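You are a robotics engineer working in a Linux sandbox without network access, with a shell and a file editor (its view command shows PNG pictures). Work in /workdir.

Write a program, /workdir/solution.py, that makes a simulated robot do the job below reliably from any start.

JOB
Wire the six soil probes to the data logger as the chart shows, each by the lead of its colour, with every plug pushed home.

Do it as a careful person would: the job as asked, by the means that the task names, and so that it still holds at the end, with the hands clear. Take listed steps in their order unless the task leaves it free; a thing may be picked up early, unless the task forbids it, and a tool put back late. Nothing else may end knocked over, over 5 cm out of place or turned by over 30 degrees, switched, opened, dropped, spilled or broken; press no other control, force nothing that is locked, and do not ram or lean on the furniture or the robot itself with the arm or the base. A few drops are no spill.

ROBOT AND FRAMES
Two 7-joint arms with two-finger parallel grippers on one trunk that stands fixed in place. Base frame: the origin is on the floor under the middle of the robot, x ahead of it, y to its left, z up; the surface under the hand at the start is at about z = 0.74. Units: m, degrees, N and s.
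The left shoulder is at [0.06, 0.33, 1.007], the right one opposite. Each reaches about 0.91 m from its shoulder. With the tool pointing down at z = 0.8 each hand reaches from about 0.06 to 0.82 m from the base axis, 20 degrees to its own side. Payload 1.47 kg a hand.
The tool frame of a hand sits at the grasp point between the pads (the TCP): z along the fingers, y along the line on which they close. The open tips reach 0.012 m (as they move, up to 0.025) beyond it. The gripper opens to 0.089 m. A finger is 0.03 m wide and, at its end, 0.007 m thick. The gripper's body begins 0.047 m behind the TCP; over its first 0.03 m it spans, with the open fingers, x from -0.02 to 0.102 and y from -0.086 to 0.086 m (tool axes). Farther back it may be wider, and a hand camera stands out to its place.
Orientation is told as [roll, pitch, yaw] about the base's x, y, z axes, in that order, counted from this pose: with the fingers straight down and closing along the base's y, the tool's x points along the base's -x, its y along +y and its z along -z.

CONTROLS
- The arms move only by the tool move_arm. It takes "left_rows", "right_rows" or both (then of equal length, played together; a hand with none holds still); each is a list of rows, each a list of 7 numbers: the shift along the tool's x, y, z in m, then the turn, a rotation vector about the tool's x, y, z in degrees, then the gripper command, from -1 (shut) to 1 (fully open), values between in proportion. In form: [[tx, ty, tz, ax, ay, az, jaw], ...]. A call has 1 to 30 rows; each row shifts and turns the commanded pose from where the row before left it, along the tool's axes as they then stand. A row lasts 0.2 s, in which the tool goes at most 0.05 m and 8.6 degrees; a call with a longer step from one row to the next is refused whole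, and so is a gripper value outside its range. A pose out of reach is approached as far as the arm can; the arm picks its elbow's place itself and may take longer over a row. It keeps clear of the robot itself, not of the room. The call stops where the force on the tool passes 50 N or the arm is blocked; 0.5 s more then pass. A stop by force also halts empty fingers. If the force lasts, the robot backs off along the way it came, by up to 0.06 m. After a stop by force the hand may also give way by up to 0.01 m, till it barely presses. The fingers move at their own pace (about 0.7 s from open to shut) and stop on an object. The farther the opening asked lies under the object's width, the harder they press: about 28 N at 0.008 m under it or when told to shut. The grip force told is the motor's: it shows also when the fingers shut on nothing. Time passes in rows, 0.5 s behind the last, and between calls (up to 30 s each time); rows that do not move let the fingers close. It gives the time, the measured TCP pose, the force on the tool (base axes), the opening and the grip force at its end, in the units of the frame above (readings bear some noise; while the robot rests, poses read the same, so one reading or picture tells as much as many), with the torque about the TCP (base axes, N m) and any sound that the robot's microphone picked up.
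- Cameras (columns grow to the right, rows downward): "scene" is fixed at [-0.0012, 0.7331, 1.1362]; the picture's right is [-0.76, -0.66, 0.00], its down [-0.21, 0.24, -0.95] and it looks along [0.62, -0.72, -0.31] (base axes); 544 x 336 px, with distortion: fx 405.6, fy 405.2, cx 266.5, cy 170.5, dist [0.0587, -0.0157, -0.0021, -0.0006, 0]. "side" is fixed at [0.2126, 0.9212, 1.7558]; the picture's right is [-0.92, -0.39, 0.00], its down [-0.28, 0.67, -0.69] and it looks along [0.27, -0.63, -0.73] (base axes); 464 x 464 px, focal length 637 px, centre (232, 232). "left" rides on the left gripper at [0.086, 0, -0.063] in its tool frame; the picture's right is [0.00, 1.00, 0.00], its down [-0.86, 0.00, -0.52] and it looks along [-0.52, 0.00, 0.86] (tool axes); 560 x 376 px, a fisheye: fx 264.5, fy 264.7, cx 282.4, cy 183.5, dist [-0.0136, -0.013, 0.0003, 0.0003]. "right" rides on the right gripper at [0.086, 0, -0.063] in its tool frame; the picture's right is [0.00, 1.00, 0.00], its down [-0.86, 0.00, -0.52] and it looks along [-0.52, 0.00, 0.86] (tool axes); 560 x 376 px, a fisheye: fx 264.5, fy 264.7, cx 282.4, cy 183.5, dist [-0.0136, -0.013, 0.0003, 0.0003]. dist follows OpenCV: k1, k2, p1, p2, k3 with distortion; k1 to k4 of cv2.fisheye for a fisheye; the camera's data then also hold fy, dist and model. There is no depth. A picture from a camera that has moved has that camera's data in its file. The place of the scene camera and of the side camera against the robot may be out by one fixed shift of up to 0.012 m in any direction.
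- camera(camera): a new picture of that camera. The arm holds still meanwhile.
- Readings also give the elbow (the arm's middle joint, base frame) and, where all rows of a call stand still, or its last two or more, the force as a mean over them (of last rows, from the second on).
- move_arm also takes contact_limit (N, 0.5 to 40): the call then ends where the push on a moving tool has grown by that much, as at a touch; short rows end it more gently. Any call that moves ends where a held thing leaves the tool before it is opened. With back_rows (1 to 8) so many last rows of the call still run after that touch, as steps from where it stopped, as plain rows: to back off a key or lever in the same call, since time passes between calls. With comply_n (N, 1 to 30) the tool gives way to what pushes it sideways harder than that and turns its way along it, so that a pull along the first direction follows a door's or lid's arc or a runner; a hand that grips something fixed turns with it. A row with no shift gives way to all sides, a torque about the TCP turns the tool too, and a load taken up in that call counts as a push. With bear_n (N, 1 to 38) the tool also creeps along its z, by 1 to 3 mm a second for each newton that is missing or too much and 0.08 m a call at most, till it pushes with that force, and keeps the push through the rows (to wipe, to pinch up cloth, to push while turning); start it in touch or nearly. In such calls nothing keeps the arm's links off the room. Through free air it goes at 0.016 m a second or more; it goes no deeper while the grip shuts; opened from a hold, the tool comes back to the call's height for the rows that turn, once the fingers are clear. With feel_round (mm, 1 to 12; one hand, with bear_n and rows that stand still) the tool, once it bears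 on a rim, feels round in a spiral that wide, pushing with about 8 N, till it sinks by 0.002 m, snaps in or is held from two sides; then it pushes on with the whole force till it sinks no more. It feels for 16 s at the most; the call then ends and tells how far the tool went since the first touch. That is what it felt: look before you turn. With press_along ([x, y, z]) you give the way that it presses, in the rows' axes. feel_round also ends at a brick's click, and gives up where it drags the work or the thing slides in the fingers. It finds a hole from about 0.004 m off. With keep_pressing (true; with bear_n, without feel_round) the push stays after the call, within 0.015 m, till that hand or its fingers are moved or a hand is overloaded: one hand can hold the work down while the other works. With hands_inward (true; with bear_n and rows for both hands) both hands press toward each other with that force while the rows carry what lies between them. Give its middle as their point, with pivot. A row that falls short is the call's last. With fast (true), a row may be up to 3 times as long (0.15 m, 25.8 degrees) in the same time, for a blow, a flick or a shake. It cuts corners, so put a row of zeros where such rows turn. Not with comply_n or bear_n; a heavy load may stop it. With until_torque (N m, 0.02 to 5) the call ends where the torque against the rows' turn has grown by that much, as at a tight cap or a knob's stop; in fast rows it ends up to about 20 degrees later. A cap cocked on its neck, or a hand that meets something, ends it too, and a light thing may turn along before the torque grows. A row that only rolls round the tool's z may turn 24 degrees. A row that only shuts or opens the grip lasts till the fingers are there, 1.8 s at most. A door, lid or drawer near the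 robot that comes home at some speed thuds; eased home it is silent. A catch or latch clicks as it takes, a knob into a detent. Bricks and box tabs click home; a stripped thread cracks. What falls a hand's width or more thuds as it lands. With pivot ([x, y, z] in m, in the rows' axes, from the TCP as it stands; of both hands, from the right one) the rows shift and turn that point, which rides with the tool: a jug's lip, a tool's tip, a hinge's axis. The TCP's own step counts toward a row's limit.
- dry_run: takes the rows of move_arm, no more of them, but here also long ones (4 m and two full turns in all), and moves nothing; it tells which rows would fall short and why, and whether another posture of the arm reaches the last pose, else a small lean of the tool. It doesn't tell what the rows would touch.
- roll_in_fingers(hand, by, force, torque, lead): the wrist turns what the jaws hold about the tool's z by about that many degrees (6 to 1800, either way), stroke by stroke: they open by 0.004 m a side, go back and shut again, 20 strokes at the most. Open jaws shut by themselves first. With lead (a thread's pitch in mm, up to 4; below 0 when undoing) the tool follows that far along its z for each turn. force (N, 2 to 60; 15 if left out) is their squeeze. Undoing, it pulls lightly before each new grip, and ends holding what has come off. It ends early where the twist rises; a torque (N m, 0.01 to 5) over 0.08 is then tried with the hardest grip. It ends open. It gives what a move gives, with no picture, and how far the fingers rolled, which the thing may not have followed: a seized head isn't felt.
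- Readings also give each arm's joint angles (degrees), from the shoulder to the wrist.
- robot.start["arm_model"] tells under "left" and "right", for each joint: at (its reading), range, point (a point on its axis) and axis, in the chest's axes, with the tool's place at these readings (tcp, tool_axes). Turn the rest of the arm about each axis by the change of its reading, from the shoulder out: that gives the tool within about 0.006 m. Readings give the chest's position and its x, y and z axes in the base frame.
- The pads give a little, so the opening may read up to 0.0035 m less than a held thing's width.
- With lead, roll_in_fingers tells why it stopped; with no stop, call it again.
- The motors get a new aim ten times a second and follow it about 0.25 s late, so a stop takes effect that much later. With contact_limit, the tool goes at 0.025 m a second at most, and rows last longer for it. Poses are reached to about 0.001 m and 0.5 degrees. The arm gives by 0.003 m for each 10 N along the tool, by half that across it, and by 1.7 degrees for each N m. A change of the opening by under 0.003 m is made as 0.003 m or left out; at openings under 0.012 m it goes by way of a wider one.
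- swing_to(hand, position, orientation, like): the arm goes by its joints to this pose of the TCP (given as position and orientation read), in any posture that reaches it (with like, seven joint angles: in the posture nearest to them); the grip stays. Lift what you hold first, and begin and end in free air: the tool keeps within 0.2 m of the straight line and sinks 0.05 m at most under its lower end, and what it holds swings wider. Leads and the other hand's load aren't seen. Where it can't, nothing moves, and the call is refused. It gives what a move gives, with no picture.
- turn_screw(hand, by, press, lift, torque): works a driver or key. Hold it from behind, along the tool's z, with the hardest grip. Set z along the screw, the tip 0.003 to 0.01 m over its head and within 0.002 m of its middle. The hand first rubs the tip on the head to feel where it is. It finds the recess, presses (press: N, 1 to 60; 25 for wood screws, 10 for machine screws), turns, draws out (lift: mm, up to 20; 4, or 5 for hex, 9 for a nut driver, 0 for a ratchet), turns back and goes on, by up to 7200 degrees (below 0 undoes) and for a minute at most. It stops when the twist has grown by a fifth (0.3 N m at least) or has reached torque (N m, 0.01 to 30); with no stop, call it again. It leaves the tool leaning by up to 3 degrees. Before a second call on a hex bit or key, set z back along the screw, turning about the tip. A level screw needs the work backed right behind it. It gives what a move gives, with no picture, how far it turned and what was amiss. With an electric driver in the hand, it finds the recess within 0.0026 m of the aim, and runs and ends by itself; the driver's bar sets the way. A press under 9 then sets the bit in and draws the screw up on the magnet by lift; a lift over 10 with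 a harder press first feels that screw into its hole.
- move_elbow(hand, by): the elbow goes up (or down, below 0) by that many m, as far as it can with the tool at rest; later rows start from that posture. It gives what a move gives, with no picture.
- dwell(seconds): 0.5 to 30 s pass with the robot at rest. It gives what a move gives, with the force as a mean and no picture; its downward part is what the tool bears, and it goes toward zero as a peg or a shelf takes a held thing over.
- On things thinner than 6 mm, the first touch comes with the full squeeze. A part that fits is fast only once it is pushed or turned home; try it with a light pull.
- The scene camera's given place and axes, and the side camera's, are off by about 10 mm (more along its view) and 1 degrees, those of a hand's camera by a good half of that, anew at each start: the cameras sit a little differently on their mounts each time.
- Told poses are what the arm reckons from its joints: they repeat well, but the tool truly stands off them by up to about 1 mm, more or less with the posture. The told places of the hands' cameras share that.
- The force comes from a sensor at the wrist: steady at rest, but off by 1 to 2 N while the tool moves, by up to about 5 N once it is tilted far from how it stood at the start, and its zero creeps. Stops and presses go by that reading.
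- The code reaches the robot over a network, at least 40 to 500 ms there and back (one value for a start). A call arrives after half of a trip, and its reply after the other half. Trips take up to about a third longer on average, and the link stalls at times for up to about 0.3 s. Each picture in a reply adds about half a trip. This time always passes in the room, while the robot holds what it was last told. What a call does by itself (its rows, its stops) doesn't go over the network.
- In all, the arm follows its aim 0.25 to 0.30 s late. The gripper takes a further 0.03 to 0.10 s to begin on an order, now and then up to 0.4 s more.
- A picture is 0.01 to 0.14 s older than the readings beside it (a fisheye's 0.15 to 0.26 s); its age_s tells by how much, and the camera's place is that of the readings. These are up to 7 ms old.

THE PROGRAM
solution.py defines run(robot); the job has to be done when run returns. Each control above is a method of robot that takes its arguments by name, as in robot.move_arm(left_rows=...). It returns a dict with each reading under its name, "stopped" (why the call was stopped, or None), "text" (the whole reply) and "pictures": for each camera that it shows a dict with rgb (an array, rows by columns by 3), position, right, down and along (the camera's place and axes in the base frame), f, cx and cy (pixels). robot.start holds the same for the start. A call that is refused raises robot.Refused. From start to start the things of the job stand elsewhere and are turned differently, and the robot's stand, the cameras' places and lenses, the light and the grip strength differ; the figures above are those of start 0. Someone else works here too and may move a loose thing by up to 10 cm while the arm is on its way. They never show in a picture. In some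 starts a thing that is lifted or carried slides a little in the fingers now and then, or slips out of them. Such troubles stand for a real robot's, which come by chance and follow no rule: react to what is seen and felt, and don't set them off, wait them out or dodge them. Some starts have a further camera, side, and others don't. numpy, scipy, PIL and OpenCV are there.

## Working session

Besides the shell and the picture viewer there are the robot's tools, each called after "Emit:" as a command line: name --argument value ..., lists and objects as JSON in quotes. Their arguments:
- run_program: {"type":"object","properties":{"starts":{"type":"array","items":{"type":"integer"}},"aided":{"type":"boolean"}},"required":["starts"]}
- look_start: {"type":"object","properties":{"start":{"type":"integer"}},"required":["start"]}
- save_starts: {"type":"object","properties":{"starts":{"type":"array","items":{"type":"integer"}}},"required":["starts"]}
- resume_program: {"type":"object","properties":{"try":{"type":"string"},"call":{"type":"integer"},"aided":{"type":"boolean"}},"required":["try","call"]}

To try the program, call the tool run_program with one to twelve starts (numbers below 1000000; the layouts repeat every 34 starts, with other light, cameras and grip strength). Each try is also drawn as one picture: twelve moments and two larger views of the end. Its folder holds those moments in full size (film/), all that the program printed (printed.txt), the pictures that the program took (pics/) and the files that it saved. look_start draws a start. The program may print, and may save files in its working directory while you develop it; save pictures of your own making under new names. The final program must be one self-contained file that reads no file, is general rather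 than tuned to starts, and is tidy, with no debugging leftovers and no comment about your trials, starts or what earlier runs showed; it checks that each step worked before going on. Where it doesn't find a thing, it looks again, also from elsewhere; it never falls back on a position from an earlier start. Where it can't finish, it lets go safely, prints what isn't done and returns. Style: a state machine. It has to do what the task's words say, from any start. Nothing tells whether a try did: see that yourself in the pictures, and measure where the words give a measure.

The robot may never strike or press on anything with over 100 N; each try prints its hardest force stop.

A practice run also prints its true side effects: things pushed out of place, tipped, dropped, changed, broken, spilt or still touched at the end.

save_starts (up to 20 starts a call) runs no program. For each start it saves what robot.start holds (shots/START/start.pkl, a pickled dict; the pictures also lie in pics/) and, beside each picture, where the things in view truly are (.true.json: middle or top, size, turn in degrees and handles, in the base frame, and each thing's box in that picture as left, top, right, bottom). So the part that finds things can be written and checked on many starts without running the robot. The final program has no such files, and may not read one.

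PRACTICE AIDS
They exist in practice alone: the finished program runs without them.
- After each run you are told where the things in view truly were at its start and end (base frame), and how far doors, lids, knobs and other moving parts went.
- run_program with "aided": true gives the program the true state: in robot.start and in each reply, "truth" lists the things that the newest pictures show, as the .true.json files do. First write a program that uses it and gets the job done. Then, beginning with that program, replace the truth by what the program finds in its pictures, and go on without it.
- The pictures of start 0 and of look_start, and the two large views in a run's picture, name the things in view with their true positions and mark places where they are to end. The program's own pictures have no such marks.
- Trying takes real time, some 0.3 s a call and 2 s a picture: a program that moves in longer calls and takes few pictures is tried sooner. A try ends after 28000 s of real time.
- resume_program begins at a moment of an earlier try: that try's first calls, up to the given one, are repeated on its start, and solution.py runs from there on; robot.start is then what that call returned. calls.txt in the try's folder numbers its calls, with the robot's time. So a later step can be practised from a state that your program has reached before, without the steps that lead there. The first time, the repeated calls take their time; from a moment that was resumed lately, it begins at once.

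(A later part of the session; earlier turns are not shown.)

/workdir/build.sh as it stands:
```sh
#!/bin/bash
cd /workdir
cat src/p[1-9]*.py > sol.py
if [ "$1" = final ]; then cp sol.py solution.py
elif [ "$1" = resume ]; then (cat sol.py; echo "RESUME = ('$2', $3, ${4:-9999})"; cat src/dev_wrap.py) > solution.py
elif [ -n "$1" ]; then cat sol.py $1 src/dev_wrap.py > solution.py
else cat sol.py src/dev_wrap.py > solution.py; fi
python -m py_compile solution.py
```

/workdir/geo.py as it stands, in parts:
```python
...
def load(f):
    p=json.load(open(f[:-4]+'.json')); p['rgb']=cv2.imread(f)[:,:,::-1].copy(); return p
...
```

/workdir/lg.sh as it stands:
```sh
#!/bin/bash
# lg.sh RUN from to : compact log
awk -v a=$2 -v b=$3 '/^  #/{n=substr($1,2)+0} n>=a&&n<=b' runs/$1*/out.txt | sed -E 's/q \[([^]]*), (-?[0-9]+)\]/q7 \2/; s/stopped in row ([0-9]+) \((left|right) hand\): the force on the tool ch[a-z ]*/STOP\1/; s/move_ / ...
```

View /workdir/runs/073_start13/film.png

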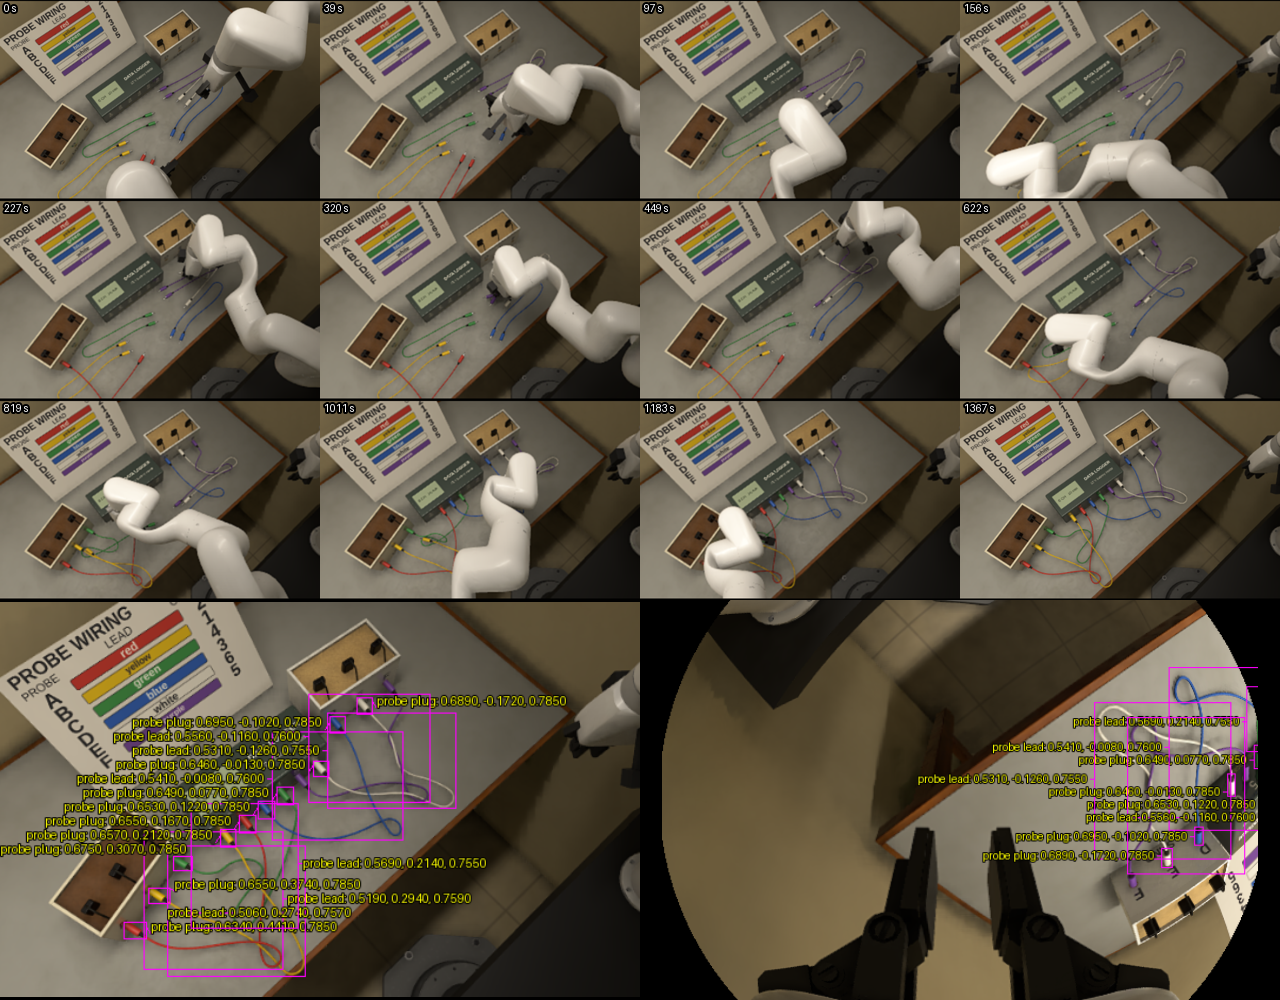

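```bash
cd /workdir && ./build.sh && mkdir -p bak/c11 && cp src/* bak/c11/
```

```text
(no output)
```

Emit:
run_program --starts '[41,51,58,34,43,48,49,50,54,60,61,62]'

```text
start 41: the program ran to its end; ended at 1489 s after 711 calls; force stops 0; side effects: none; picture: runs/074_start41/film.png
truly, at the start (base frame, m): probe lead middle [0.457, 0.309, 0.742]; probe plug middle [0.445, 0.149, 0.746], turned 172.0 degrees; probe plug middle [0.483, 0.15, 0.746], turned 13.0 degrees; probe lead middle [0.565, 0.179, 0.742]; probe plug middle [0.508, 0.042, 0.746], turned 80.0 degrees; probe plug middle [0.539, 0.019, 0.746], turned -6.0 degrees; probe lead middle [0.618, 0.18, 0.742]; probe plug middle [0.588, 0.022, 0.746], turned 152.0 degrees; probe plug middle [0.626, 0.019, 0.746], turned 20.0 degrees; probe lead middle [0.488, -0.249, 0.742]; probe plug middle [0.422, -0.103, 0.746], turned 49.0 degrees; probe plug middle [0.458, -0.091, 0.746], turned 165.0 degrees; probe lead middle [0.548, -0.233, 0.742]; probe plug middle [0.5, -0.078, 0.746], turned 18.0 degrees; probe plug middle [0.537, -0.074, 0.746], turned 11.0 degrees; probe lead middle [0.617, -0.267, 0.744]
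truly, at the end (base frame, m): probe lead middle [0.513, 0.205, 0.76]; probe plug middle [0.637, 0.349, 0.785], turned 105.0 degrees; probe plug middle [0.641, 0.077, 0.785], turned -117.0 degrees; probe lead middle [0.52, 0.21, 0.757]; probe plug middle [0.641, 0.122, 0.785], turned 92.0 degrees; probe plug middle [0.651, 0.281, 0.785], turned 104.0 degrees; probe lead middle [0.571, 0.135, 0.763]; probe plug middle [0.64, -0.013, 0.785], turned -89.0 degrees; probe plug middle [0.666, 0.212, 0.785], turned 102.0 degrees; probe lead middle [0.531, -0.096, 0.759]; probe plug middle [0.686, -0.199, 0.785], turned 78.0 degrees; probe plug middle [0.641, 0.032, 0.785], turned -85.0 degrees; probe lead middle [0.52, -0.205, 0.757]; probe plug middle [0.678, -0.269, 0.785], turned -94.0 degrees; probe plug middle [0.641, -0.103, 0.785], turned 89.0 degrees; probe lead middle [0.533, -0.198, 0.765]
GRIP: the fingers don't get the green plug alone
PUSH: the blue plug has slipped out of the fingers
REGRIP: the blue plug has fallen off its socket
GRIP: the fingers don't get the yellow plug alone
 0 not done 712 calls 1565 s

start 51: the program ran to its end; ended at 559 s after 205 calls; force stops 0; side effects: none; picture: runs/074_start51/film.png
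truly, at the start (base frame, m): probe lead middle [0.503, 0.333, 0.744]; probe plug middle [0.42, 0.195, 0.746], turned 164.0 degrees; probe plug middle [0.467, 0.174, 0.747], turned 165.0 degrees; probe lead middle [0.503, 0.215, 0.743]; probe plug middle [0.513, 0.055, 0.746], turned -169.0 degrees; probe plug middle [0.551, 0.061, 0.746], turned -170.0 degrees; probe lead middle [0.613, 0.324, 0.742]; probe plug middle [0.576, 0.167, 0.746], turned 164.0 degrees; probe plug middle [0.614, 0.163, 0.746], turned 4.0 degrees; probe lead middle [0.411, -0.231, 0.742]; probe plug middle [0.433, -0.071, 0.746], turned -14.0 degrees; probe plug middle [0.47, -0.081, 0.746], turned -15.0 degrees; probe lead middle [0.523, -0.234, 0.742]; probe plug middle [0.509, -0.074, 0.746], turned 5.0 degrees; probe plug middle [0.547, -0.075, 0.746], turned 171.0 degrees; probe lead middle [0.585, -0.201, 0.742]
truly, at the end (base frame, m): probe lead middle [0.532, 0.366, 0.749]; probe plug middle [0.668, 0.385, 0.785], turned -85.0 degrees; probe plug middle [0.485, 0.196, 0.747], turned -24.0 degrees; probe lead middle [0.519, 0.232, 0.744]; probe plug middle [0.511, 0.074, 0.747], turned 6.0 degrees; probe plug middle [0.551, 0.072, 0.747], turned 10.0 degrees; probe lead middle [0.613, 0.324, 0.742]; probe plug middle [0.576, 0.167, 0.746], turned 164.0 degrees; probe plug middle [0.614, 0.163, 0.746], turned 4.0 degrees; probe lead middle [0.411, -0.231, 0.742]; probe plug middle [0.433, -0.071, 0.746], turned -14.0 degrees; probe plug middle [0.47, -0.081, 0.746], turned -15.0 degrees; probe lead middle [0.523, -0.234, 0.742]; probe plug middle [0.509, -0.074, 0.746], turned 5.0 degrees; probe plug middle [0.547, -0.075, 0.746], turned 171.0 degrees; probe lead middle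 [0.585, -0.201, 0.742]
f its goal
LOOK: the right arm fell short of its goal
LOOK: the right arm fell short of its goal
LOOK: the right arm fell short of its goal
LOOK: the right arm fell short of its goal
LOOK: the right arm fell short of its goal
LOOK: the right arm fell short of its goal
LOOK: the right arm fell short of its goal
LOOK: the right arm fell short of its goal
FINISH: the right arm fell short of its goal
 0 not done 206 calls 828 s

start 58: the program ran to its end; ended at 1340 s after 582 calls; force stops 0; side effects: none; picture: runs/074_start58/film.png
truly, at the start (base frame, m): probe lead middle [0.478, 0.267, 0.742]; probe plug middle [0.441, 0.11, 0.746], turned 163.0 degrees; probe plug middle [0.479, 0.106, 0.746], turned 4.0 degrees; probe lead middle [0.556, 0.275, 0.744]; probe plug middle [0.522, 0.116, 0.746], turned 176.0 degrees; probe plug middle [0.561, 0.116, 0.746], turned 177.0 degrees; probe lead middle [0.604, 0.309, 0.742]; probe plug middle [0.594, 0.15, 0.746], turned 1.0 degrees; probe plug middle [0.632, 0.15, 0.746], turned 171.0 degrees; probe lead middle [0.432, -0.247, 0.742]; probe plug middle [0.422, -0.087, 0.746], turned 4.0 degrees; probe plug middle [0.46, -0.089, 0.746], turned 169.0 degrees; probe lead middle [0.515, -0.192, 0.742]; probe plug middle [0.505, -0.031, 0.746], turned 4.0 degrees; probe plug middle [0.543, -0.034, 0.746], turned 169.0 degrees; probe lead middle [0.626, -0.13, 0.742]
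truly, at the end (base frame, m): probe lead middle [0.568, 0.262, 0.761]; probe plug middle [0.683, 0.403, 0.785], turned 103.0 degrees; probe plug middle [0.696, 0.118, 0.785], turned -105.0 degrees; probe lead middle [0.578, 0.206, 0.759]; probe plug middle [0.677, 0.333, 0.785], turned -99.0 degrees; probe plug middle [0.698, 0.163, 0.785], turned 89.0 degrees; probe lead middle [0.544, 0.136, 0.756]; probe plug middle [0.692, 0.028, 0.785], turned 90.0 degrees; probe plug middle [0.671, 0.263, 0.785], turned 161.0 degrees; probe lead middle [0.578, -0.099, 0.763]; probe plug middle [0.69, -0.151, 0.785], turned 74.0 degrees; probe plug middle [0.694, 0.073, 0.785], turned 89.0 degrees; probe lead middle [0.528, -0.134, 0.757]; probe plug middle [0.69, -0.062, 0.785], turned -90.0 degrees; probe plug middle [0.672, -0.218, 0.785], turned 74.0 degrees; probe lead middle [0.616, -0.174, 0.761]
 0 not done 583 calls 1538 s

start 34: the program ran to its end; ended at 1257 s after 549 calls; force stops 0; side effects: none; picture: runs/074_start34/film.png
truly, at the start (base frame, m): probe lead middle [0.404, 0.375, 0.74]; probe plug middle [0.433, 0.201, 0.746], turned -166.0 degrees; probe plug middle [0.465, 0.25, 0.747], turned -176.0 degrees; probe lead middle [0.588, 0.433, 0.742]; probe plug middle [0.529, 0.284, 0.746], turned 105.0 degrees; probe plug middle [0.566, 0.274, 0.746], turned 48.0 degrees; probe lead middle [0.492, 0.281, 0.744]; probe plug middle [0.523, 0.131, 0.746], turned 22.0 degrees; probe plug middle [0.563, 0.129, 0.746], turned 23.0 degrees; probe lead middle [0.423, -0.098, 0.742]; probe plug middle [0.425, 0.063, 0.746], turned 0.0 degrees; probe plug middle [0.463, 0.058, 0.746], turned 165.0 degrees; probe lead middle [0.551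, -0.173, 0.743]; probe plug middle [0.515, -0.012, 0.746], turned 10.0 degrees; probe plug middle [0.538, -0.018, 0.746], turned 9.0 degrees; probe lead middle [0.58, -0.108, 0.746]
truly, at the end (base frame, m): probe lead middle [0.54, 0.277, 0.761]; probe plug middle [0.638, 0.435, 0.785], turned -70.0 degrees; probe plug middle [0.687, 0.165, 0.785], turned 130.0 degrees; probe lead middle [0.523, 0.282, 0.757]; probe plug middle [0.688, 0.21, 0.785], turned -53.0 degrees; probe plug middle [0.661, 0.37, 0.785], turned 113.0 degrees; probe lead middle [0.54, 0.195, 0.759]; probe plug middle [0.686, 0.075, 0.785], turned 90.0 degrees; probe plug middle [0.687, 0.304, 0.785], turned 112.0 degrees; probe lead middle [0.544, 0.019, 0.758]; probe plug middle [0.673, -0.1, 0.785], turned -97.0 degrees; probe plug middle [0.686, 0.12, 0.785], turned 85.0 degrees; probe lead middle [0.521, -0.077, 0.759]; probe plug middle [0.685, -0.015, 0.785], turned 43.0 degrees; probe plug middle [0.662, -0.169, 0.785], turned 79.0 degrees; probe lead middle [0.547, -0.091, 0.763]
GRIP: the fingers don't get the yellow plug alone
GRIP: the fingers don't get the yellow plug alone
 0 not done 550 calls 1335 s

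start 43: the program ran to its end; ended at 1731 s after 717 calls; force stops 0; side effects: none; picture: runs/074_start43/film.png
truly, at the start (base frame, m): probe lead middle [0.478, 0.246, 0.742]; probe plug middle [0.422, 0.095, 0.746], turned 156.0 degrees; probe plug middle [0.459, 0.086, 0.746], turned -4.0 degrees; probe lead middle [0.557, 0.216, 0.742]; probe plug middle [0.516, 0.06, 0.746], turned 162.0 degrees; probe plug middle [0.554, 0.055, 0.746], turned 2.0 degrees; probe lead middle [0.652, 0.219, 0.792]; probe plug middle [0.601, 0.092, 0.746], turned 165.0 degrees; probe plug middle [0.639, 0.082, 0.746], turned -10.0 degrees; probe lead middle [0.435, -0.301, 0.743]; probe plug middle [0.447, -0.127, 0.747], turned -13.0 degrees; probe plug middle [0.504, -0.17, 0.747], turned -12.0 degrees; probe lead middle [0.484, -0.195, 0.742]; probe plug middle [0.502, -0.035, 0.746], turned -3.0 degrees; probe plug middle [0.539, -0.043, 0.746], turned 155.0 degrees; probe lead middle [0.592, -0.25, 0.742]
truly, at the end (base frame, m): probe lead middle [0.534, 0.25, 0.768]; probe plug middle [0.658, 0.381, 0.785], turned 142.0 degrees; probe plug middle [0.672, 0.117, 0.785], turned 89.0 degrees; probe lead middle [0.552, 0.236, 0.785]; probe plug middle [0.673, 0.162, 0.785], turned -90.0 degrees; probe plug middle [0.657, 0.311, 0.785], turned 73.0 degrees; probe lead middle [0.577, 0.204, 0.776]; probe plug middle [0.672, 0.027, 0.785], turned -90.0 degrees; probe plug middle [0.656, 0.242, 0.785], turned 106.0 degrees; probe lead middle [0.558, -0.089, 0.771]; probe plug middle [0.662, -0.155, 0.785], turned -75.0 degrees; probe plug middle [0.673, 0.072, 0.785], turned 85.0 degrees; probe lead middle [0.519, -0.148, 0.757]; probe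 plug middle [0.673, -0.063, 0.785], turned -88.0 degrees; probe plug middle [0.669, -0.224, 0.785], turned 54.0 degrees; probe lead middle [0.545, -0.15, 0.758]
 0 not done 718 calls 1861 s

start 48: the program ran to its end; ended at 1440 s after 686 calls; force stops 0; side effects: none; picture: runs/074_start48/film.png
truly, at the start (base frame, m): probe lead middle [0.303, 0.159, 0.668]; probe plug middle [0.358, 0.046, 0.748], turned -121.0 degrees; probe plug middle [0.385, 0.08, 0.747], turned -132.0 degrees; probe lead middle [0.531, 0.231, 0.743]; probe plug middle [0.471, 0.083, 0.746], turned 170.0 degrees; probe plug middle [0.503, 0.072, 0.746], turned 149.0 degrees; probe lead middle [0.576, 0.255, 0.743]; probe plug middle [0.548, 0.092, 0.746], turned 1.0 degrees; probe plug middle [0.585, 0.1, 0.746], turned -14.0 degrees; probe lead middle [0.303, -0.201, 0.667]; probe plug middle [0.357, -0.087, 0.748], turned -52.0 degrees; probe plug middle [0.384, -0.121, 0.747], turned -47.0 degrees; probe lead middle [0.496, -0.186, 0.742]; probe plug middle [0.461, -0.029, 0.746], turned 13.0 degrees; probe plug middle [0.499, -0.025, 0.746], turned 178.0 degrees; probe lead middle [0.582, -0.281, 0.742]
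truly, at the end (base frame, m): probe lead middle [0.481, 0.197, 0.765]; probe plug middle [0.595, 0.337, 0.785], turned -74.0 degrees; probe plug middle [0.612, 0.073, 0.785], turned -90.0 degrees; probe lead middle [0.468, 0.187, 0.756]; probe plug middle [0.612, 0.269, 0.785], turned 115.0 degrees; probe plug middle [0.612, 0.119, 0.785], turned -92.0 degrees; probe lead middle [0.474, 0.092, 0.756]; probe plug middle [0.611, -0.016, 0.785], turned 93.0 degrees; probe plug middle [0.628, 0.201, 0.785], turned 105.0 degrees; probe lead middle [0.491, -0.098, 0.761]; probe plug middle [0.629, -0.205, 0.785], turned -84.0 degrees; probe plug middle [0.612, 0.028, 0.785], turned -90.0 degrees; probe lead middle [0.473, -0.208, 0.758]; probe plug middle [0.611, -0.106, 0.785], turned 88.0 degrees; probe plug middle [0.638, -0.274, 0.785], turned 77.0 degrees; probe lead middle [0.534, -0.228, 0.769]
GRIP: the right arm fell short of its goal
GRIP: the yellow plug is not held well enough to be pushed
 0 not done 687 calls 1531 s

start 49: the program ran to its end; ended at 1714 s after 676 calls; force stops 0; side effects: none; picture: runs/074_start49/film.png
truly, at the start (base frame, m): probe lead middle [0.426, 0.296, 0.725]; probe plug middle [0.506, 0.16, 0.747], turned -141.0 degrees; probe plug middle [0.534, 0.184, 0.747], turned -141.0 degrees; probe lead middle [0.546, 0.185, 0.745]; probe plug middle [0.518, 0.03, 0.747], turned 174.0 degrees; probe plug middle [0.556, 0.027, 0.746], turned 8.0 degrees; probe lead middle [0.629, 0.169, 0.742]; probe plug middle [0.611, 0.009, 0.746], turned 170.0 degrees; probe plug middle [0.649, 0.01, 0.746], turned 11.0 degrees; probe lead middle [0.535, -0.313, 0.742]; probe plug middle [0.505, -0.154, 0.746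], turned 13.0 degrees; probe plug middle [0.543, -0.152, 0.746], turned 22.0 degrees; probe lead middle [0.575, -0.244, 0.742]; probe plug middle [0.559, -0.081, 0.746], turned 17.0 degrees; probe plug middle [0.595, -0.093, 0.746], turned 151.0 degrees; probe lead middle [0.642, -0.224, 0.742]
truly, at the end (base frame, m): probe lead middle [0.604, 0.169, 0.771]; probe plug middle [0.685, 0.339, 0.785], turned 95.0 degrees; probe plug middle [0.7, 0.062, 0.785], turned 98.0 degrees; probe lead middle [0.56, 0.171, 0.759]; probe plug middle [0.688, 0.269, 0.785], turned -152.0 degrees; probe plug middle [0.695, 0.107, 0.785], turned 98.0 degrees; probe lead middle [0.555, 0.084, 0.758]; probe plug middle [0.71, -0.028, 0.785], turned -85.0 degrees; probe plug middle [0.693, 0.199, 0.785], turned 95.0 degrees; probe lead middle [0.623, -0.171, 0.768]; probe plug middle [0.703, -0.201, 0.785], turned -78.0 degrees; probe plug middle [0.705, 0.017, 0.785], turned 85.0 degrees; probe lead middle [0.632, -0.24, 0.761]; probe plug middle [0.7, -0.271, 0.785], turned 88.0 degrees; probe plug middle [0.719, -0.117, 0.785], turned -83.0 degrees; probe lead middle [0.645, -0.234, 0.76]
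 0 not done 677 calls 2019 s

start 50: the program ran to its end; ended at 1431 s after 603 calls; force stops 0; side effects: none; picture: runs/074_start50/film.png
truly, at the start (base frame, m): probe lead middle [0.438, 0.282, 0.742]; probe plug middle [0.425, 0.122, 0.746], turned 172.0 degrees; probe plug middle [0.463, 0.123, 0.746], turned 12.0 degrees; probe lead middle [0.574, 0.263, 0.742]; probe plug middle [0.514, 0.114, 0.746], turned 135.0 degrees; probe plug middle [0.55, 0.104, 0.746], turned 15.0 degrees; probe lead middle [0.634, 0.369, 0.743]; probe plug middle [0.626, 0.216, 0.746], turned 110.0 degrees; probe plug middle [0.664, 0.209, 0.746], turned 8.0 degrees; probe lead middle [0.473, -0.275, 0.742]; probe plug middle [0.428, -0.121, 0.746], turned 19.0 degrees; probe plug middle [0.465, -0.114, 0.746], turned 180.0 degrees; probe lead middle [0.557, -0.069, 0.743]; probe plug middle [0.595, 0.085, 0.746], turned -20.0 degrees; probe plug middle [0.63, 0.07, 0.746], turned 145.0 degrees; probe lead middle [0.547, -0.159, 0.742]
truly, at the end (base frame, m): probe lead middle [0.577, 0.242, 0.767]; probe plug middle [0.69, 0.395, 0.785], turned -115.0 degrees; probe plug middle [0.679, 0.128, 0.785], turned 96.0 degrees; probe lead middle [0.54, 0.25, 0.757]; probe plug middle [0.69, 0.325, 0.785], turned 95.0 degrees; probe plug middle [0.679, 0.173, 0.785], turned -110.0 degrees; probe lead middle [0.567, 0.188, 0.763]; probe plug middle [0.68, 0.038, 0.785], turned 91.0 degrees; probe plug middle [0.69, 0.255, 0.785], turned 92.0 degrees; probe lead middle [0.558, -0.078, 0.757]; probe plug middle [0.686, -0.152, 0.785], turned -56.0 degrees; probe plug middle [0.68, 0.082, 0.785], turned 85.0 degrees; probe lead middle [0.536,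 -0.121, 0.758]; probe plug middle [0.682, -0.052, 0.785], turned -86.0 degrees; probe plug middle [0.691, -0.222, 0.785], turned -33.0 degrees; probe lead middle [0.572, -0.154, 0.762]
 0 not done 604 calls 1546 s

start 54: the program ran to its end; ended at 1657 s after 715 calls; force stops 0; side effects: none; picture: runs/074_start54/film.png
truly, at the start (base frame, m): probe lead middle [0.301, 0.294, 0.74]; probe plug middle [0.321, 0.134, 0.746], turned -166.0 degrees; probe plug middle [0.357, 0.143, 0.746], turned -166.0 degrees; probe lead middle [0.497, 0.145, 0.743]; probe plug middle [0.399, 0.018, 0.746], turned 150.0 degrees; probe plug middle [0.432, -0.001, 0.746], turned -34.0 degrees; probe lead middle [0.47, 0.164, 0.744]; probe plug middle [0.509, 0.01, 0.747], turned -97.0 degrees; probe plug middle [0.553, 0.024, 0.746], turned 25.0 degrees; probe lead middle [0.321, -0.293, 0.742]; probe plug middle [0.351, -0.135, 0.746], turned -16.0 degrees; probe plug middle [0.387, -0.146, 0.746], turned -15.0 degrees; probe lead middle [0.545, -0.339, 0.742]; probe plug middle [0.514, -0.181, 0.746], turned 12.0 degrees; probe plug middle [0.552, -0.178, 0.746], turned 172.0 degrees; probe lead middle [0.508, -0.269, 0.743]
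truly, at the end (base frame, m): probe lead middle [0.458, 0.205, 0.759]; probe plug middle [0.567, 0.352, 0.785], turned -93.0 degrees; probe plug middle [0.576, 0.066, 0.785], turned 92.0 degrees; probe lead middle [0.479, 0.228, 0.762]; probe plug middle [0.565, 0.282, 0.785], turned -95.0 degrees; probe plug middle [0.576, 0.111, 0.785], turned -90.0 degrees; probe lead middle [0.469, 0.126, 0.759]; probe plug middle [0.561, 0.212, 0.785], turned -94.0 degrees; probe plug middle [0.578, -0.024, 0.785], turned -91.0 degrees; probe lead middle [0.433, -0.105, 0.756]; probe plug middle [0.576, 0.021, 0.785], turned 73.0 degrees; probe plug middle [0.582, -0.196, 0.785], turned 80.0 degrees; probe lead middle [0.427, -0.208, 0.757]; probe plug middle [0.578, -0.114, 0.785], turned -87.0 degrees; probe plug middle [0.578, -0.266, 0.785], turned -90.0 degrees; probe lead middle [0.455, -0.2, 0.762]
REGRIP: the green plug has fallen off its socket
GRIP: the right arm fell short of its goal
GRIP: the hand with the green plug is held back
GRIP: the fingers don't get the green plug alone
PUT_DOWN: the hand with the green plug is held back
 0 not done 716 calls 1666 s

start 60: the program ran to its end; ended at 1431 s after 702 calls; force stops 0; side effects: none; picture: runs/074_start60/film.png
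truly, at the start (base frame, m): probe lead middle [0.376, 0.366, 0.742]; probe plug middle [0.332, 0.211, 0.746], turned 161.0 degrees; probe plug middle [0.37, 0.205, 0.746], turned 1.0 degrees; probe lead middle [0.464, 0.403, 0.742]; probe plug middle [0.425, 0.247, 0.746], turned 163.0 degrees; probe plug middle [0.463, 0.242, 0.746], turned 3.0 degrees; probe lead middle [0.537, 0.308, 0.742]; probe plug middle [0.501, 0.17, 0.746], turned 36.0 degrees; probe plug middle [0.532, 0.148, 0.746], turned 23.0 degrees; probe lead middle [0.372, -0.18, 0.743]; probe plug middle [0.337, -0.017, 0.746], turned 9.0 degrees; probe plug middle [0.356, -0.029, 0.746], turned 6.0 degrees; probe lead middle [0.401, -0.108, 0.746]; probe plug middle [0.413, 0.04, 0.747], turned -6.0 degrees; probe plug middle [0.445, 0.051, 0.746], turned -16.0 degrees; probe lead middle [0.532, -0.195, 0.742]
truly, at the end (base frame, m): probe lead middle [0.442, 0.291, 0.762]; probe plug middle [0.537, 0.441, 0.785], turned 104.0 degrees; probe plug middle [0.582, 0.17, 0.785], turned 100.0 degrees; probe lead middle [0.417, 0.274, 0.761]; probe plug middle [0.54, 0.372, 0.785], turned 100.0 degrees; probe plug middle [0.58, 0.214, 0.785], turned -88.0 degrees; probe lead middle [0.514, 0.216, 0.757]; probe plug middle [0.586, 0.08, 0.785], turned 96.0 degrees; probe plug middle [0.545, 0.302, 0.785], turned 93.0 degrees; probe lead middle [0.456, 0.002, 0.76]; probe plug middle [0.596, -0.098, 0.785], turned 84.0 degrees; probe plug middle [0.583, 0.124, 0.785], turned -35.0 degrees; probe lead middle [0.459, -0.079, 0.762]; probe plug middle [0.598, -0.168, 0.785], turned -90.0 degrees; probe plug middle [0.59, -0.01, 0.785], turned -88.0 degrees; probe lead middle [0.473, -0.106, 0.758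]
GRIP: the fingers don't get the green plug alone
GRIP: the fingers don't get the green plug alone
GRIP: the fingers don't get the green plug alone
GRIP: the fingers don't get the white plug alone
CARRY: the white plug has slipped out of the fingers
GRIP: the fingers don't get the white plug alone
 0 not done 703 calls 1501 s

start 61: the program ran to its end; ended at 1301 s after 580 calls; force stops 0; side effects: none; picture: runs/074_start61/film.png
truly, at the start (base frame, m): probe lead middle [0.461, 0.352, 0.742]; probe plug middle [0.38, 0.214, 0.746], turned 152.0 degrees; probe plug middle [0.415, 0.198, 0.746], turned 17.0 degrees; probe lead middle [0.361, 0.198, 0.739]; probe plug middle [0.428, 0.056, 0.746], turned -149.0 degrees; probe plug middle [0.461, 0.076, 0.746], turned -149.0 degrees; probe lead middle [0.528, 0.216, 0.742]; probe plug middle [0.542, 0.055, 0.746], turned 142.0 degrees; probe plug middle [0.579, 0.063, 0.746], turned 64.0 degrees; probe lead middle [0.387, -0.188, 0.742]; probe plug middle [0.377, -0.028, 0.746], turned 4.0 degrees; probe plug middle [0.415, -0.03, 0.746], turned 169.0 degrees; probe lead middle [0.479, -0.238, 0.742]; probe plug middle [0.465, -0.078, 0.746], turned 5.0 degrees; probe plug middle [0.503, -0.079, 0.746], turned 171.0 degrees; probe lead middle [0.578, -0.186, 0.742]
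truly, at the end (base frame, m): probe lead middle [0.488, 0.246, 0.759]; probe plug middle [0.598, 0.396, 0.785], turned 97.0 degrees; probe plug middle [0.624, 0.117, 0.785], turned 100.0 degrees; probe lead middle [0.479, 0.247, 0.761]; probe plug middle [0.605, 0.326, 0.785], turned 98.0 degrees; probe plug middle [0.623, 0.163, 0.785], turned 90.0 degrees; probe lead middle [0.471, 0.132, 0.757]; probe plug middle [0.624, 0.028, 0.785], turned 92.0 degrees; probe plug middle [0.612, 0.256, 0.785], turned -108.0 degrees; probe lead middle [0.496, -0.082, 0.758]; probe plug middle [0.599, -0.161, 0.785], turned -71.0 degrees; probe plug middle [0.624, 0.072, 0.785], turned -85.0 degrees; probe lead middle [0.473, -0.142, 0.757]; probe plug middle [0.607, -0.23, 0.785], turned 47.0 degrees; probe plug middle [0.623, -0.062, 0.785], turned -89.0 degrees; probe lead middle [0.554, -0.166, 0.765]
GRIP: the green plug is not held well enough to be pushed
 0 not done 581 calls 1356 s

start 62: the program ran to its end; ended at 1345 s after 647 calls; force stops 1, the hardest at 50 N; side effects: none; picture: runs/074_start62/film.png
truly, at the start (base frame, m): probe lead middle [0.384, 0.294, 0.742]; probe plug middle [0.322, 0.145, 0.746], turned 106.0 degrees; probe plug middle [0.359, 0.135, 0.746], turned 44.0 degrees; probe lead middle [0.469, 0.392, 0.743]; probe plug middle [0.404, 0.242, 0.746], turned 102.0 degrees; probe plug middle [0.437, 0.238, 0.747], turned -94.0 degrees; probe lead middle [0.481, 0.267, 0.743]; probe plug middle [0.454, 0.108, 0.746], turned 170.0 degrees; probe plug middle [0.491, 0.107, 0.746], turned 178.0 degrees; probe lead middle [0.38, -0.203, 0.742]; probe plug middle [0.341, -0.042, 0.746], turned -173.0 degrees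; probe plug middle [0.377, -0.047, 0.746], turned 5.0 degrees; probe lead middle [0.453, -0.131, 0.744]; probe plug middle [0.414, 0.021, 0.746], turned 12.0 degrees; probe plug middle [0.452, 0.034, 0.746], turned 0.0 degrees; probe lead middle [0.493, -0.149, 0.742]
truly, at the end (base frame, m): probe lead middle [0.452, 0.282, 0.758]; probe plug middle [0.545, 0.444, 0.785], turned -91.0 degrees; probe plug middle [0.567, 0.133, 0.785], turned 104.0 degrees; probe lead middle [0.42, 0.265, 0.756]; probe plug middle [0.552, 0.175, 0.784], turned 117.0 degrees; probe plug middle [0.548, 0.374, 0.785], turned 98.0 degrees; probe lead middle [0.501, 0.205, 0.764]; probe plug middle [0.586, 0.044, 0.785], turned -76.0 degrees; probe plug middle [0.55, 0.304, 0.785], turned 96.0 degrees; probe lead middle [0.509, -0.08, 0.767]; probe plug middle [0.587, -0.104, 0.785], turned 83.0 degrees; probe plug middle [0.575, 0.088, 0.785], turned 99.0 degrees; probe lead middle [0.447, -0.114, 0.763]; probe plug middle [0.58, -0.173, 0.785], turned -94.0 degrees; probe plug middle [0.604, -0.044, 0.785], turned -73.0 degrees; probe lead middle [0.521, -0.134, 0.76]
GRIP: the right arm fell short of its goal
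GRIP: the hand with the purple plug is held back
GRIP: the hand with the green plug is held back
REGRIP: the yellow plug doesn't go home
REGRIP: the yellow plug doesn't go home
REGRIP: the yellow plug doesn't go home
REGRIP: the yellow plug doesn't go home
 1 not done 648 calls 1506 s
```

```bash
cd /workdir; grep -n "fell short" runs/074_start51/out.txt | head -3; ./lg.sh 074_start51 140 172 250 | grep -v "camera\|push\|depth" | head -70
```

```text
99:LOOK: the right arm fell short of its goal
107:LOOK: the right arm fell short of its goal
114:LOOK: the right arm fell short of its goal
 == PLAN [0.6879 0.3162 0.7837 7.0] [0.6578 0.0525 0.7845 2.5] [0.6851 -0.2103 0.7849 -15.5] (cpu 147)
 == LOOK green [0.5768 0.168  0.746 ] yaw -90 sc 0.67 c 0.10 > 0.2 left sw -60 grip (7 0 9 0) roll -14/12 (cpu 151)
  #141 r 2 [0.4175 -0.119 0.9422] [0.0 -10.6 96.2] q7 58 F [0.0 -0.1 -0.1] gap 0.0216 t 330.8 >> right hand out of reach approached as far as the arm can: r
  #142 r 2 [0.4175 -0.119 0.9422] [0.0 -10.6 96.2] q7 58 F [-0.1 0.0 -0.4] gap 0.0216 t 331.6 >> right hand out of reach approached as far as the arm can: r
LOOK: the right arm fell short of its goal
 == RECOVER  (cpu 151)
 == PLAN [0.6879 0.3162 0.7837 7.0] [0.6578 0.0525 0.7845 2.5] [0.6851 -0.2103 0.7849 -15.5] (cpu 152)
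 == LOOK white [ 0.5483 -0.075   0.746 ] yaw 90 sc 0.97 c 0.07 > 2.1 right sw -60 grip (7 0 9 0) roll 14/9 (cpu 157)
  #144 r 2 [0.4175 -0.119 0.9422] [0.0 -10.6 96.2] q7 58 F [0.0 0.0 -0.5] gap 0.0216 t 338.1 >> right hand out of reach approached as far as the arm can: r
  #145 r 2 [0.4175 -0.119 0.9422] [0.0 -10.6 96.2] q7 58 F [-0.1 0.0 -0.5] gap 0.0216 t 338.9 >> right hand out of reach approached as far as the arm can: r
LOOK: the right arm fell short of its goal
 == RECOVER  (cpu 157)
 == PLAN [0.6879 0.3162 0.7837 7.0] [0.6578 0.0525 0.7845 2.5] [0.6851 -0.2103 0.7849 -15.5] (cpu 158)
 == LOOK blue [ 0.4703 -0.0825  0.746 ] yaw 70 sc 0.93 c 0.24 > 2.0 right sw -25 grip (0 0 51 0) roll None spot [ 0.4658 -0.0075  0.746 ] 70 (cpu 163)
  #147 r 2 [0.4175 -0.119 0.9422] [0.0 -10.6 96.2] q7 58 F [0.0 0.0 -0.3] gap 0.0216 t 345.6 >> right hand out of reach approached as far as the arm can: r
  #148 r 2 [0.4175 -0.119 0.9422] [0.0 -10.6 96.2] q7 58 F [-0.1 0.1 -0.4] gap 0.0216 t 346.4 >> right hand out of reach approached as far as the arm can: r
LOOK: the right arm fell short of its goal
 == RECOVER  (cpu 163)
 == PLAN [0.6879 0.3162 0.7837 7.0] [0.6578 0.0525 0.7845 2.5] [0.6851 -0.2103 0.7849 -15.5] (cpu 164)
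 == LOOK purple [ 0.6218 -0.045   0.746 ] yaw 80 sc 0.97 c 0.26 > 2.2 left sw -60 grip None roll None (cpu 170)
  #150 r 2 [0.4175 -0.119 0.9422] [0.0 -10.6 96.2] q7 58 F [0.1 0.1 -0.5] gap 0.0216 t 354.4 >> right hand out of reach approached as far as the arm can: r
  #151 r 2 [0.4175 -0.119 0.9422] [0.0 -10.6 96.2] q7 58 F [0.0 0.0 -0.3] gap 0.0216 t 355.2 >> right hand out of reach approached as far as the arm can: r
LOOK: the right arm fell short of its goal
 == RECOVER  (cpu 170)
 == PLAN [0.6879 0.3162 0.7837 7.0] [0.6578 0.0525 0.7845 2.5] [0.6851 -0.2103 0.7849 -15.5] (cpu 171)
 == LOOK blue [ 0.4703 -0.0825  0.746 ] yaw 70 sc 0.93 c 0.25 > 2.0 right sw -60 grip (12 0 9 0) roll 20/6 (cpu 178)
  #153 r 2 [0.4175 -0.119 0.9422] [0.0 -10.6 96.2] q7 58 F [-0.2 0.2 -0.3] gap 0.0216 t 364.6 >> right hand out of reach approached as far as the arm can: r
  #154 r 2 [0.4175 -0.119 0.9422] [0.0 -10.6 96.2] q7 58 F [-0.1 0.0 -0.4] gap 0.0216 t 365.4 >> right hand out of reach approached as far as the arm can: r
LOOK: the right arm fell short of its goal
 == RECOVER  (cpu 178)
 == PLAN [0.6879 0.3162 0.7837 7.0] [0.6578 0.0525 0.7845 2.5] [0.6851 -0.2103 0.7849 -15.5] (cpu 179)
 == LOOK yellow [0.5108 0.078  0.746 ] yaw 80 sc 0.65 c 0.24 > 0.1 left sw -60 grip (0 0 -16 0) roll None spot [0.4658 0.0405 0.746 ] 80 (cpu 186)
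  #156 r 2 [0.4175 -0.119 0.9422] [0.0 -10.6 96.2] q7 58 F [0.0 0.0 -0.4] gap 0.0216 t 374.4 >> right hand out of reach approached as far as the arm can: r
  #157 r 2 [0.4175 -0.119 0.9422] [0.0 -10.6 96.2] q7 58 F [-0.1 -0.1 -0.3] gap 0.0216 t 375.2 >> right hand out of reach approached as far as the arm can: r
LOOK: the right arm fell short of its goal
 == RECOVER  (cpu 186)
 == PLAN [0.6879 0.3162 0.7837 7.0] [0.6578 0.0525 0.7845 2.5] [0.6851 -0.2103 0.7849 -15.5] (cpu 187)
 == LOOK purple [ 0.6218 -0.045   0.746 ] yaw 80 sc 0.98 c 0.27 > 2.2 left sw -60 grip None roll None (cpu 192)
  #159 r 2 [0.4175 -0.119 0.9422] [0.0 -10.6 96.2] q7 58 F [-0.1 0.0 -0.4] gap 0.0216 t 382.5 >> right hand out of reach approached as far as the arm can: r
  #160 r 2 [0.4175 -0.119 0.9422] [0.0 -10.6 96.2] q7 58 F [-0.1 -0.1 -0.3] gap 0.0216 t 383.3 >> right hand out of reach approached as far as the arm can: r
LOOK: the right arm fell short of its goal
 == RECOVER  (cpu 193)
 == PLAN [0.6879 0.3162 0.7837 7.0] [0.6578 0.0525 0.7845 2.5] [0.6851 -0.2103 0.7849 -15.5] (cpu 194)
 == LOOK green [0.5768 0.168  0.746 ] yaw -90 sc 0.58 c 0.23 > 0.2 left sw -60 grip (0 0 -32 0) roll None spot [0.5138 0.0165 0.746 ] -90 (cpu 201)
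  #162 r 2 [0.4175 -0.119 0.9422] [0.0 -10.6 96.2] q7 58 F [-0.1 0.0 -0.3] gap 0.0216 t 392.7 >> right hand out of reach approached as far as the arm can: r
  #163 r 2 [0.4175 -0.119 0.9422] [0.0 -10.6 96.2] q7 58 F [-0.3 0.1 -0.3] gap 0.0216 t 393.5 >> right hand out of reach approached as far as the arm can: r
LOOK: the right arm fell short of its goal
 == RECOVER  (cpu 201)
 == PLAN [0.6879 0.3162 0.7837 7.0] [0.6578 0.0525 0.7845 2.5] [0.6851 -0.2103 0.7849 -15.5] (cpu 202)
 == LOOK green [0.5768 0.168  0.746 ] yaw -90 sc 0.57 c 0.23 > 0.2 left sw -60 grip (0 0 51 0) roll None spot [0.5138 0.0165 0.746 ] -90 (cpu 212)
  #165 r 2 [0.4175 -0.119 0.9422] [0.0 -10.6 96.2] q7 58 F [0.0 0.0 -0.4] gap 0.0216 t 405.1 >> right hand out of reach approached as far as the arm can: r
  #166 r 2 [0.4175 -0.119 0.9422] [0.0 -10.6 96.2] q7 58 F [-0.2 -0.1 -0.3] gap 0.0216 t 405.9 >> right hand out of reach approached as far as the arm can: r
LOOK: the right arm fell short of its goal
 == RECOVER  (cpu 212)
 == PLAN [0.6879 0.3162 0.7837 7.0] [0.6578 0.0525 0.7845 2.5] [0.6851 -0.2103 0.7849 -15.5] (cpu 213)
 == LOOK white [ 0.5483 -0.0735  0.746 ] yaw 90 sc 0.96 c 0.23 > 2.1 left sw -60 grip (0 0 -32 0) roll None spot [ 0.5378 -0.0075  0.746 ] 90 (cpu 223)
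  #168 r 2 [0.4175 -0.119 0.9422] [0.0 -10.6 96.2] q7 58 F [-0.4 0.0 -0.3] gap 0.0216 t 417.8 >> right hand out of reach approached as far as the arm can: r
  #169 r 2 [0.4175 -0.119 0.9422] [0.0 -10.6 96.2] q7 58 F [-0.2 0.0 -0.3] gap 0.0216 t 418.6 >> right hand out of reach approached as far as the arm can: r
LOOK: the right arm fell short of its goal
 == RECOVER  (cpu 223)
 == PLAN [0.6879 0.3162 0.7837 7.0] [0.6578 0.0525 0.7845 2.5] [0.6851 -0.2103 0.7849 -15.5] (cpu 224)
 == LOOK purple [ 0.6218 -0.045   0.746 ] yaw 80 sc 0.98 c 0.28 > 2.2 left sw -60 grip None roll None (cpu 230)
  #171 r 2 [0.4175 -0.119 0.9422] [0.0 -10.6 96.2] q7 58 F [-0.2 -0.1 -0.2] gap 0.0216 t 426.7 >> right hand out of reach approached as far as the arm can: r
  #172 r 2 [0.4175 -0.119 0.9422] [0.0 -10.6 96.2] q7 58 F [-0.2 -0.1 -0.4] gap 0.0216 t 427.5 >> right hand out of reach approached as far as the arm can: r
LOOK: the right arm fell short of its goal
 == RECOVER  (cpu 230)
```

```bash
cd /workdir && sed -n 84,100p runs/074_start51/out.txt | cut -c1-260; cat sl.py; python - <<'EOF'
import pickle
L=pickle.load(open('/workdir/runs/074_start51/log.pkl','rb'))
n=0
for i,(name,k,r) in enumerate(L):
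    if isinstance(r,dict) and 'out of reach' in r.get('text',''):
        print(i,[l for l in r['text'].split('\n') if 'reach' in l]); n+=1
        if n>2: break
print(L[0][2]['arm_model']['right']['range'])
EOF
grep -B3 -h "fell short" runs/074_start{48,54,62}/out.txt | cut -c1-260
```

```text
  push 11.475 10.620028506058562 [-6.1299 -3.459   1.9   ]
  #73 move_ l 8 [0.6555, 0.383, 0.8063] [0.2, -6.1, 7.3] q [49, 65, -74, 98, 70, 68, 144] F [-9.9, 1.9, 3.1] gap 0.0129 t 157.2 >> heard: snap
  push 12.1 13.486133765995373 [-9.6012 -3.0719  2.9   ]
 == RELEASE  (cpu 29)
  #74 move_ l 1 [0.6555, 0.383, 0.8063] [0.2, -6.0, 7.3] q [49, 65, -74, 98, 70, 68, 145] F [-0.2, 0.2, 0.4] gap 0.0216 t 158.7 
  #75 move_ l 5 [0.6316, 0.3769, 0.8494] [0.0, -7.0, 7.1] q [56, 60, -80, 104, 66, 68, 144] F [0.0, 0.0, 0.3] gap 0.0216 t 160.4 
  #76 camera left
  moved 0.001582176437006488
 == PLAN [0.6879 0.3162 0.7837 7.0] [0.6578 0.0525 0.7845 2.5] [0.6851 -0.2103 0.7849 -15.5] (cpu 29)
 == LOOK blue [ 0.4328 -0.078   0.746 ] yaw 70 sc 0.83 c 0.05 > 2.0 right sw -60 grip (12, 0, 9, 0) roll 20/6 (cpu 33)
  #77 move_ l 3 [0.6316, 0.3767, 0.9304] [0.0, -7.0, 7.0] q [57, 55, -87, 100, 60, 76, 147] F [0.4, -0.5, 0.1] gap 0.0216 t 165.7 
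  #78 move_ l 12 [0.3309, 0.4525, 0.9722] [0.1, 0.1, -20.4] q [93, 57, -133, 144, 38, 83, 98] F [0.2, 0.0, 0.4] gap 0.0216 t 168.8 
  #79 move_ r 30 [0.4128, -0.1339, 0.9357] [-0.2, -10.0, 110.0] q [102, 83, -116, 128, 75, 113, 42] F [-0.1, 0.5, -0.2] gap 0.0888 t 175.4 
  #80 move_ r 9 [0.4179, -0.1193, 0.9333] [0.1, -10.6, 96.6] q [104, 83, -116, 128, 77, 111, 58] F [0.0, 0.3, -0.2] gap 0.0888 t 176.6 >> right hand out of reach, approached as far as the arm can: r
  #81 move_ r 7 [0.4179, -0.1193, 0.9334] [0.0, -10.6, 96.6] q [104, 83, -116, 128, 77, 111, 58] F [-0.1, 0.4, -0.1] gap 0.0888 t 177.4 >> right hand out of reach, approached as far as the arm can: r
LOOK: the right arm fell short of its goal
 == RECOVER  (cpu 33)
import sys,re,glob
run=sys.argv[1]; a=int(sys.argv[2]) if len(sys.argv)>2 else 0; b=int(sys.argv[3]) if len(sys.argv)>3 else 99999
n=0; last=None; push=[]; line=''
def flush():
    global line
    if line: print(line)
    line=''
for l in open(sorted(glob.glob(f'/workdir/runs/{run}'))[-1]+'/out.txt'):
    m=re.match(r'  #(\d+)',l)
    if m:
        n=int(m.group(1))
        if a<=n<=b and 'left the t' in l: line+=' SLIP'
        if a<=n<=b and 'snap' in l: line+=' SNAP'
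        continue
    l=re.sub(r' +',' ',re.sub(r' \(cpu.*','',l.rstrip()))
    if l.startswith(' == PLAN'):
        v=[[float(x) for x in g.split()] for g in re.findall(r'\[(.*?)\]',l)]
        if last is None: last=v; print('boxes',[(round(x[0],3),round(x[1],3),x[3]) for x in v])
        for i,(p,q) in enumerate(zip(last,v)):
            if abs(p[0]-q[0])+abs(p[1]-q[1])>0.002 or abs(p[3]-q[3])>1:
                if a<=n<=b: line+=f' BOX{i} {1000*(q[0]-p[0]):+.0f} {1000*(q[1]-p[1]):+.0f} {q[3]-p[3]:+.1f}'
                last[i]=q
        continue
    if not a<=n<=b: continue
    if l.startswith((' == GRIP',' == RAKE')):
        flush(); m=re.match(r' == (\w+) (\w+) \[ ?(\S+) (\S+) \S+ ?\] yaw (\S+) sc (\S+) c (\S+) > (\S+) (\w)\w+ sw (\S+) grip (.*?) roll (\S+)( spot)?',l); g=m.groups()
        line=f"{n} {g[1]} {float(g[2]):.3f},{float(g[3]):.3f},{g[4]} c{g[6]} >{g[7]} {g[8]}{g[9]} {g[10].replace(' ','') if g[0]=='GRIP' else 'RAKE'}"+(f' r{g[11]}' if g[11] not in ('0','None','0/12') else '')+(' relay' if g[12] else '')
    elif l.startswith(' depth'): line+=f' d{float(l.split()[1])*1000:.1f}'+('' if len(l.split())<5 else f'({max(float(l.split()[2]),float(l.split()[3])):.1f}|{float(l.split()[4]):.0f})')
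    elif l.startswith(' push'): line+=f' {float(l.split()[2]):.1f}'
    elif l.startswith(' moved'): line+=f' MOVED{float(l.split()[1])*1000:.0f}' if float(l.split()[1])>0.004 else ''
    elif l.startswith(' seen'): line+=' @'+l.split()[3]
    elif l.startswith((' == SEARCH',' == REGRIP',' == INSPECT',' == FINISH')): line+=' '+l.split()[1]
    elif not l.startswith(' '): line+=f' !{n} '+l[:70]
flush()
80 ['right hand out of reach, approached as far as the arm can: row 3 (row 3: the arm would meet the other arm; short by 0.007 m and 6.0 degrees)']
81 ['right hand out of reach, approached as far as the arm can: row 1 (row 1: the arm would meet the other arm; short by 0.008 m and 7.0 degrees)']
84 ['right hand out of reach, approached as far as the arm can: row 1 (row 1: the arm would meet the other arm; short by 0.02 m and 0.0 degrees)']
[[-175.0, 175.0], [-116.0, 118.0], [-175.0, 175.0], [-3.0, 181.0], [-175.0, 175.0], [-95.0, 178.0], [-175.0, 175.0]]
 == GRIP blue [ 0.3566 -0.0878  0.7466] yaw 65 sc 0.96 c 0.10 > 2.0 right sw -60 grip (7, 0, 9, 0) roll 0/12 (cpu 58)
  #207 move_ r 2 [0.3471, -0.1054, 0.8981] [0.0, -7.0, 67.4] q [108, 118, -126, 142, 90, 134, 90] F [0.5, 0.3, 0.4] gap 0.0216 t 460.1 >> right hand out of reach, approached as far as the arm can: r
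  #208 move_ r 1 [0.3472, -0.1052, 0.8969] [0.0, -7.0, 67.5] q [108, 118, -126, 142, 90, 134, 91] F [0.6, -0.3, 0.6] gap 0.0216 t 460.9 >> right hand out of reach, approached as far as the arm can: r
GRIP: the right arm fell short of its goal
--
  #272 move_ r 2 [0.3429, -0.1575, 0.8704] [0.0, -7.0, 72.1] q [110, 118, -120, 149, 89, 130, 78] F [-0.7, 0.2, 0.5] gap 0.0224 t 656.7 >> right hand out of reach, approached as far as the arm can: r
  #273 move_ r 4 [0.3436, -0.1581, 0.8703] [0.0, -7.0, 72.1] q [109, 118, -119, 149, 89, 130, 78] F [-0.7, 0.5, 0.5] gap 0.0224 t 657.8 >> right hand out of reach, approached as far as the arm can: r
  #274 move_ r 4 [0.3436, -0.1581, 0.8702] [0.0, -7.0, 72.1] q [109, 118, -119, 149, 89, 130, 78] F [-0.7, 0.4, 0.6] gap 0.0224 t 658.8 >> right hand out of reach, approached as far as the arm can: r
GRIP: the right arm fell short of its goal
--
 == GRIP blue [ 0.3414 -0.0441  0.7463] yaw 102 sc 1.01 c 0.11 > 2.0 right sw -60 grip (7, 0, 9, 0) roll 14/12 (cpu 31)
  #99 move_ r 2 [0.3466, -0.0617, 0.9049] [-0.2, -7.0, 100.5] q [121, 90, -114, 135, 79, 110, 65] F [-0.5, -0.1, 0.6] gap 0.0216 t 219.6 >> right hand out of reach, approached as far as the arm can: r
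  #100 move_ r 2 [0.3461, -0.0631, 0.8975] [-0.2, -6.9, 100.6] q [122, 90, -114, 135, 80, 109, 65] F [-0.3, -0.1, 0.5] gap 0.0216 t 220.5 >> right hand out of reach, approached as far as the arm can: r
GRIP: the right arm fell short of its goal
```

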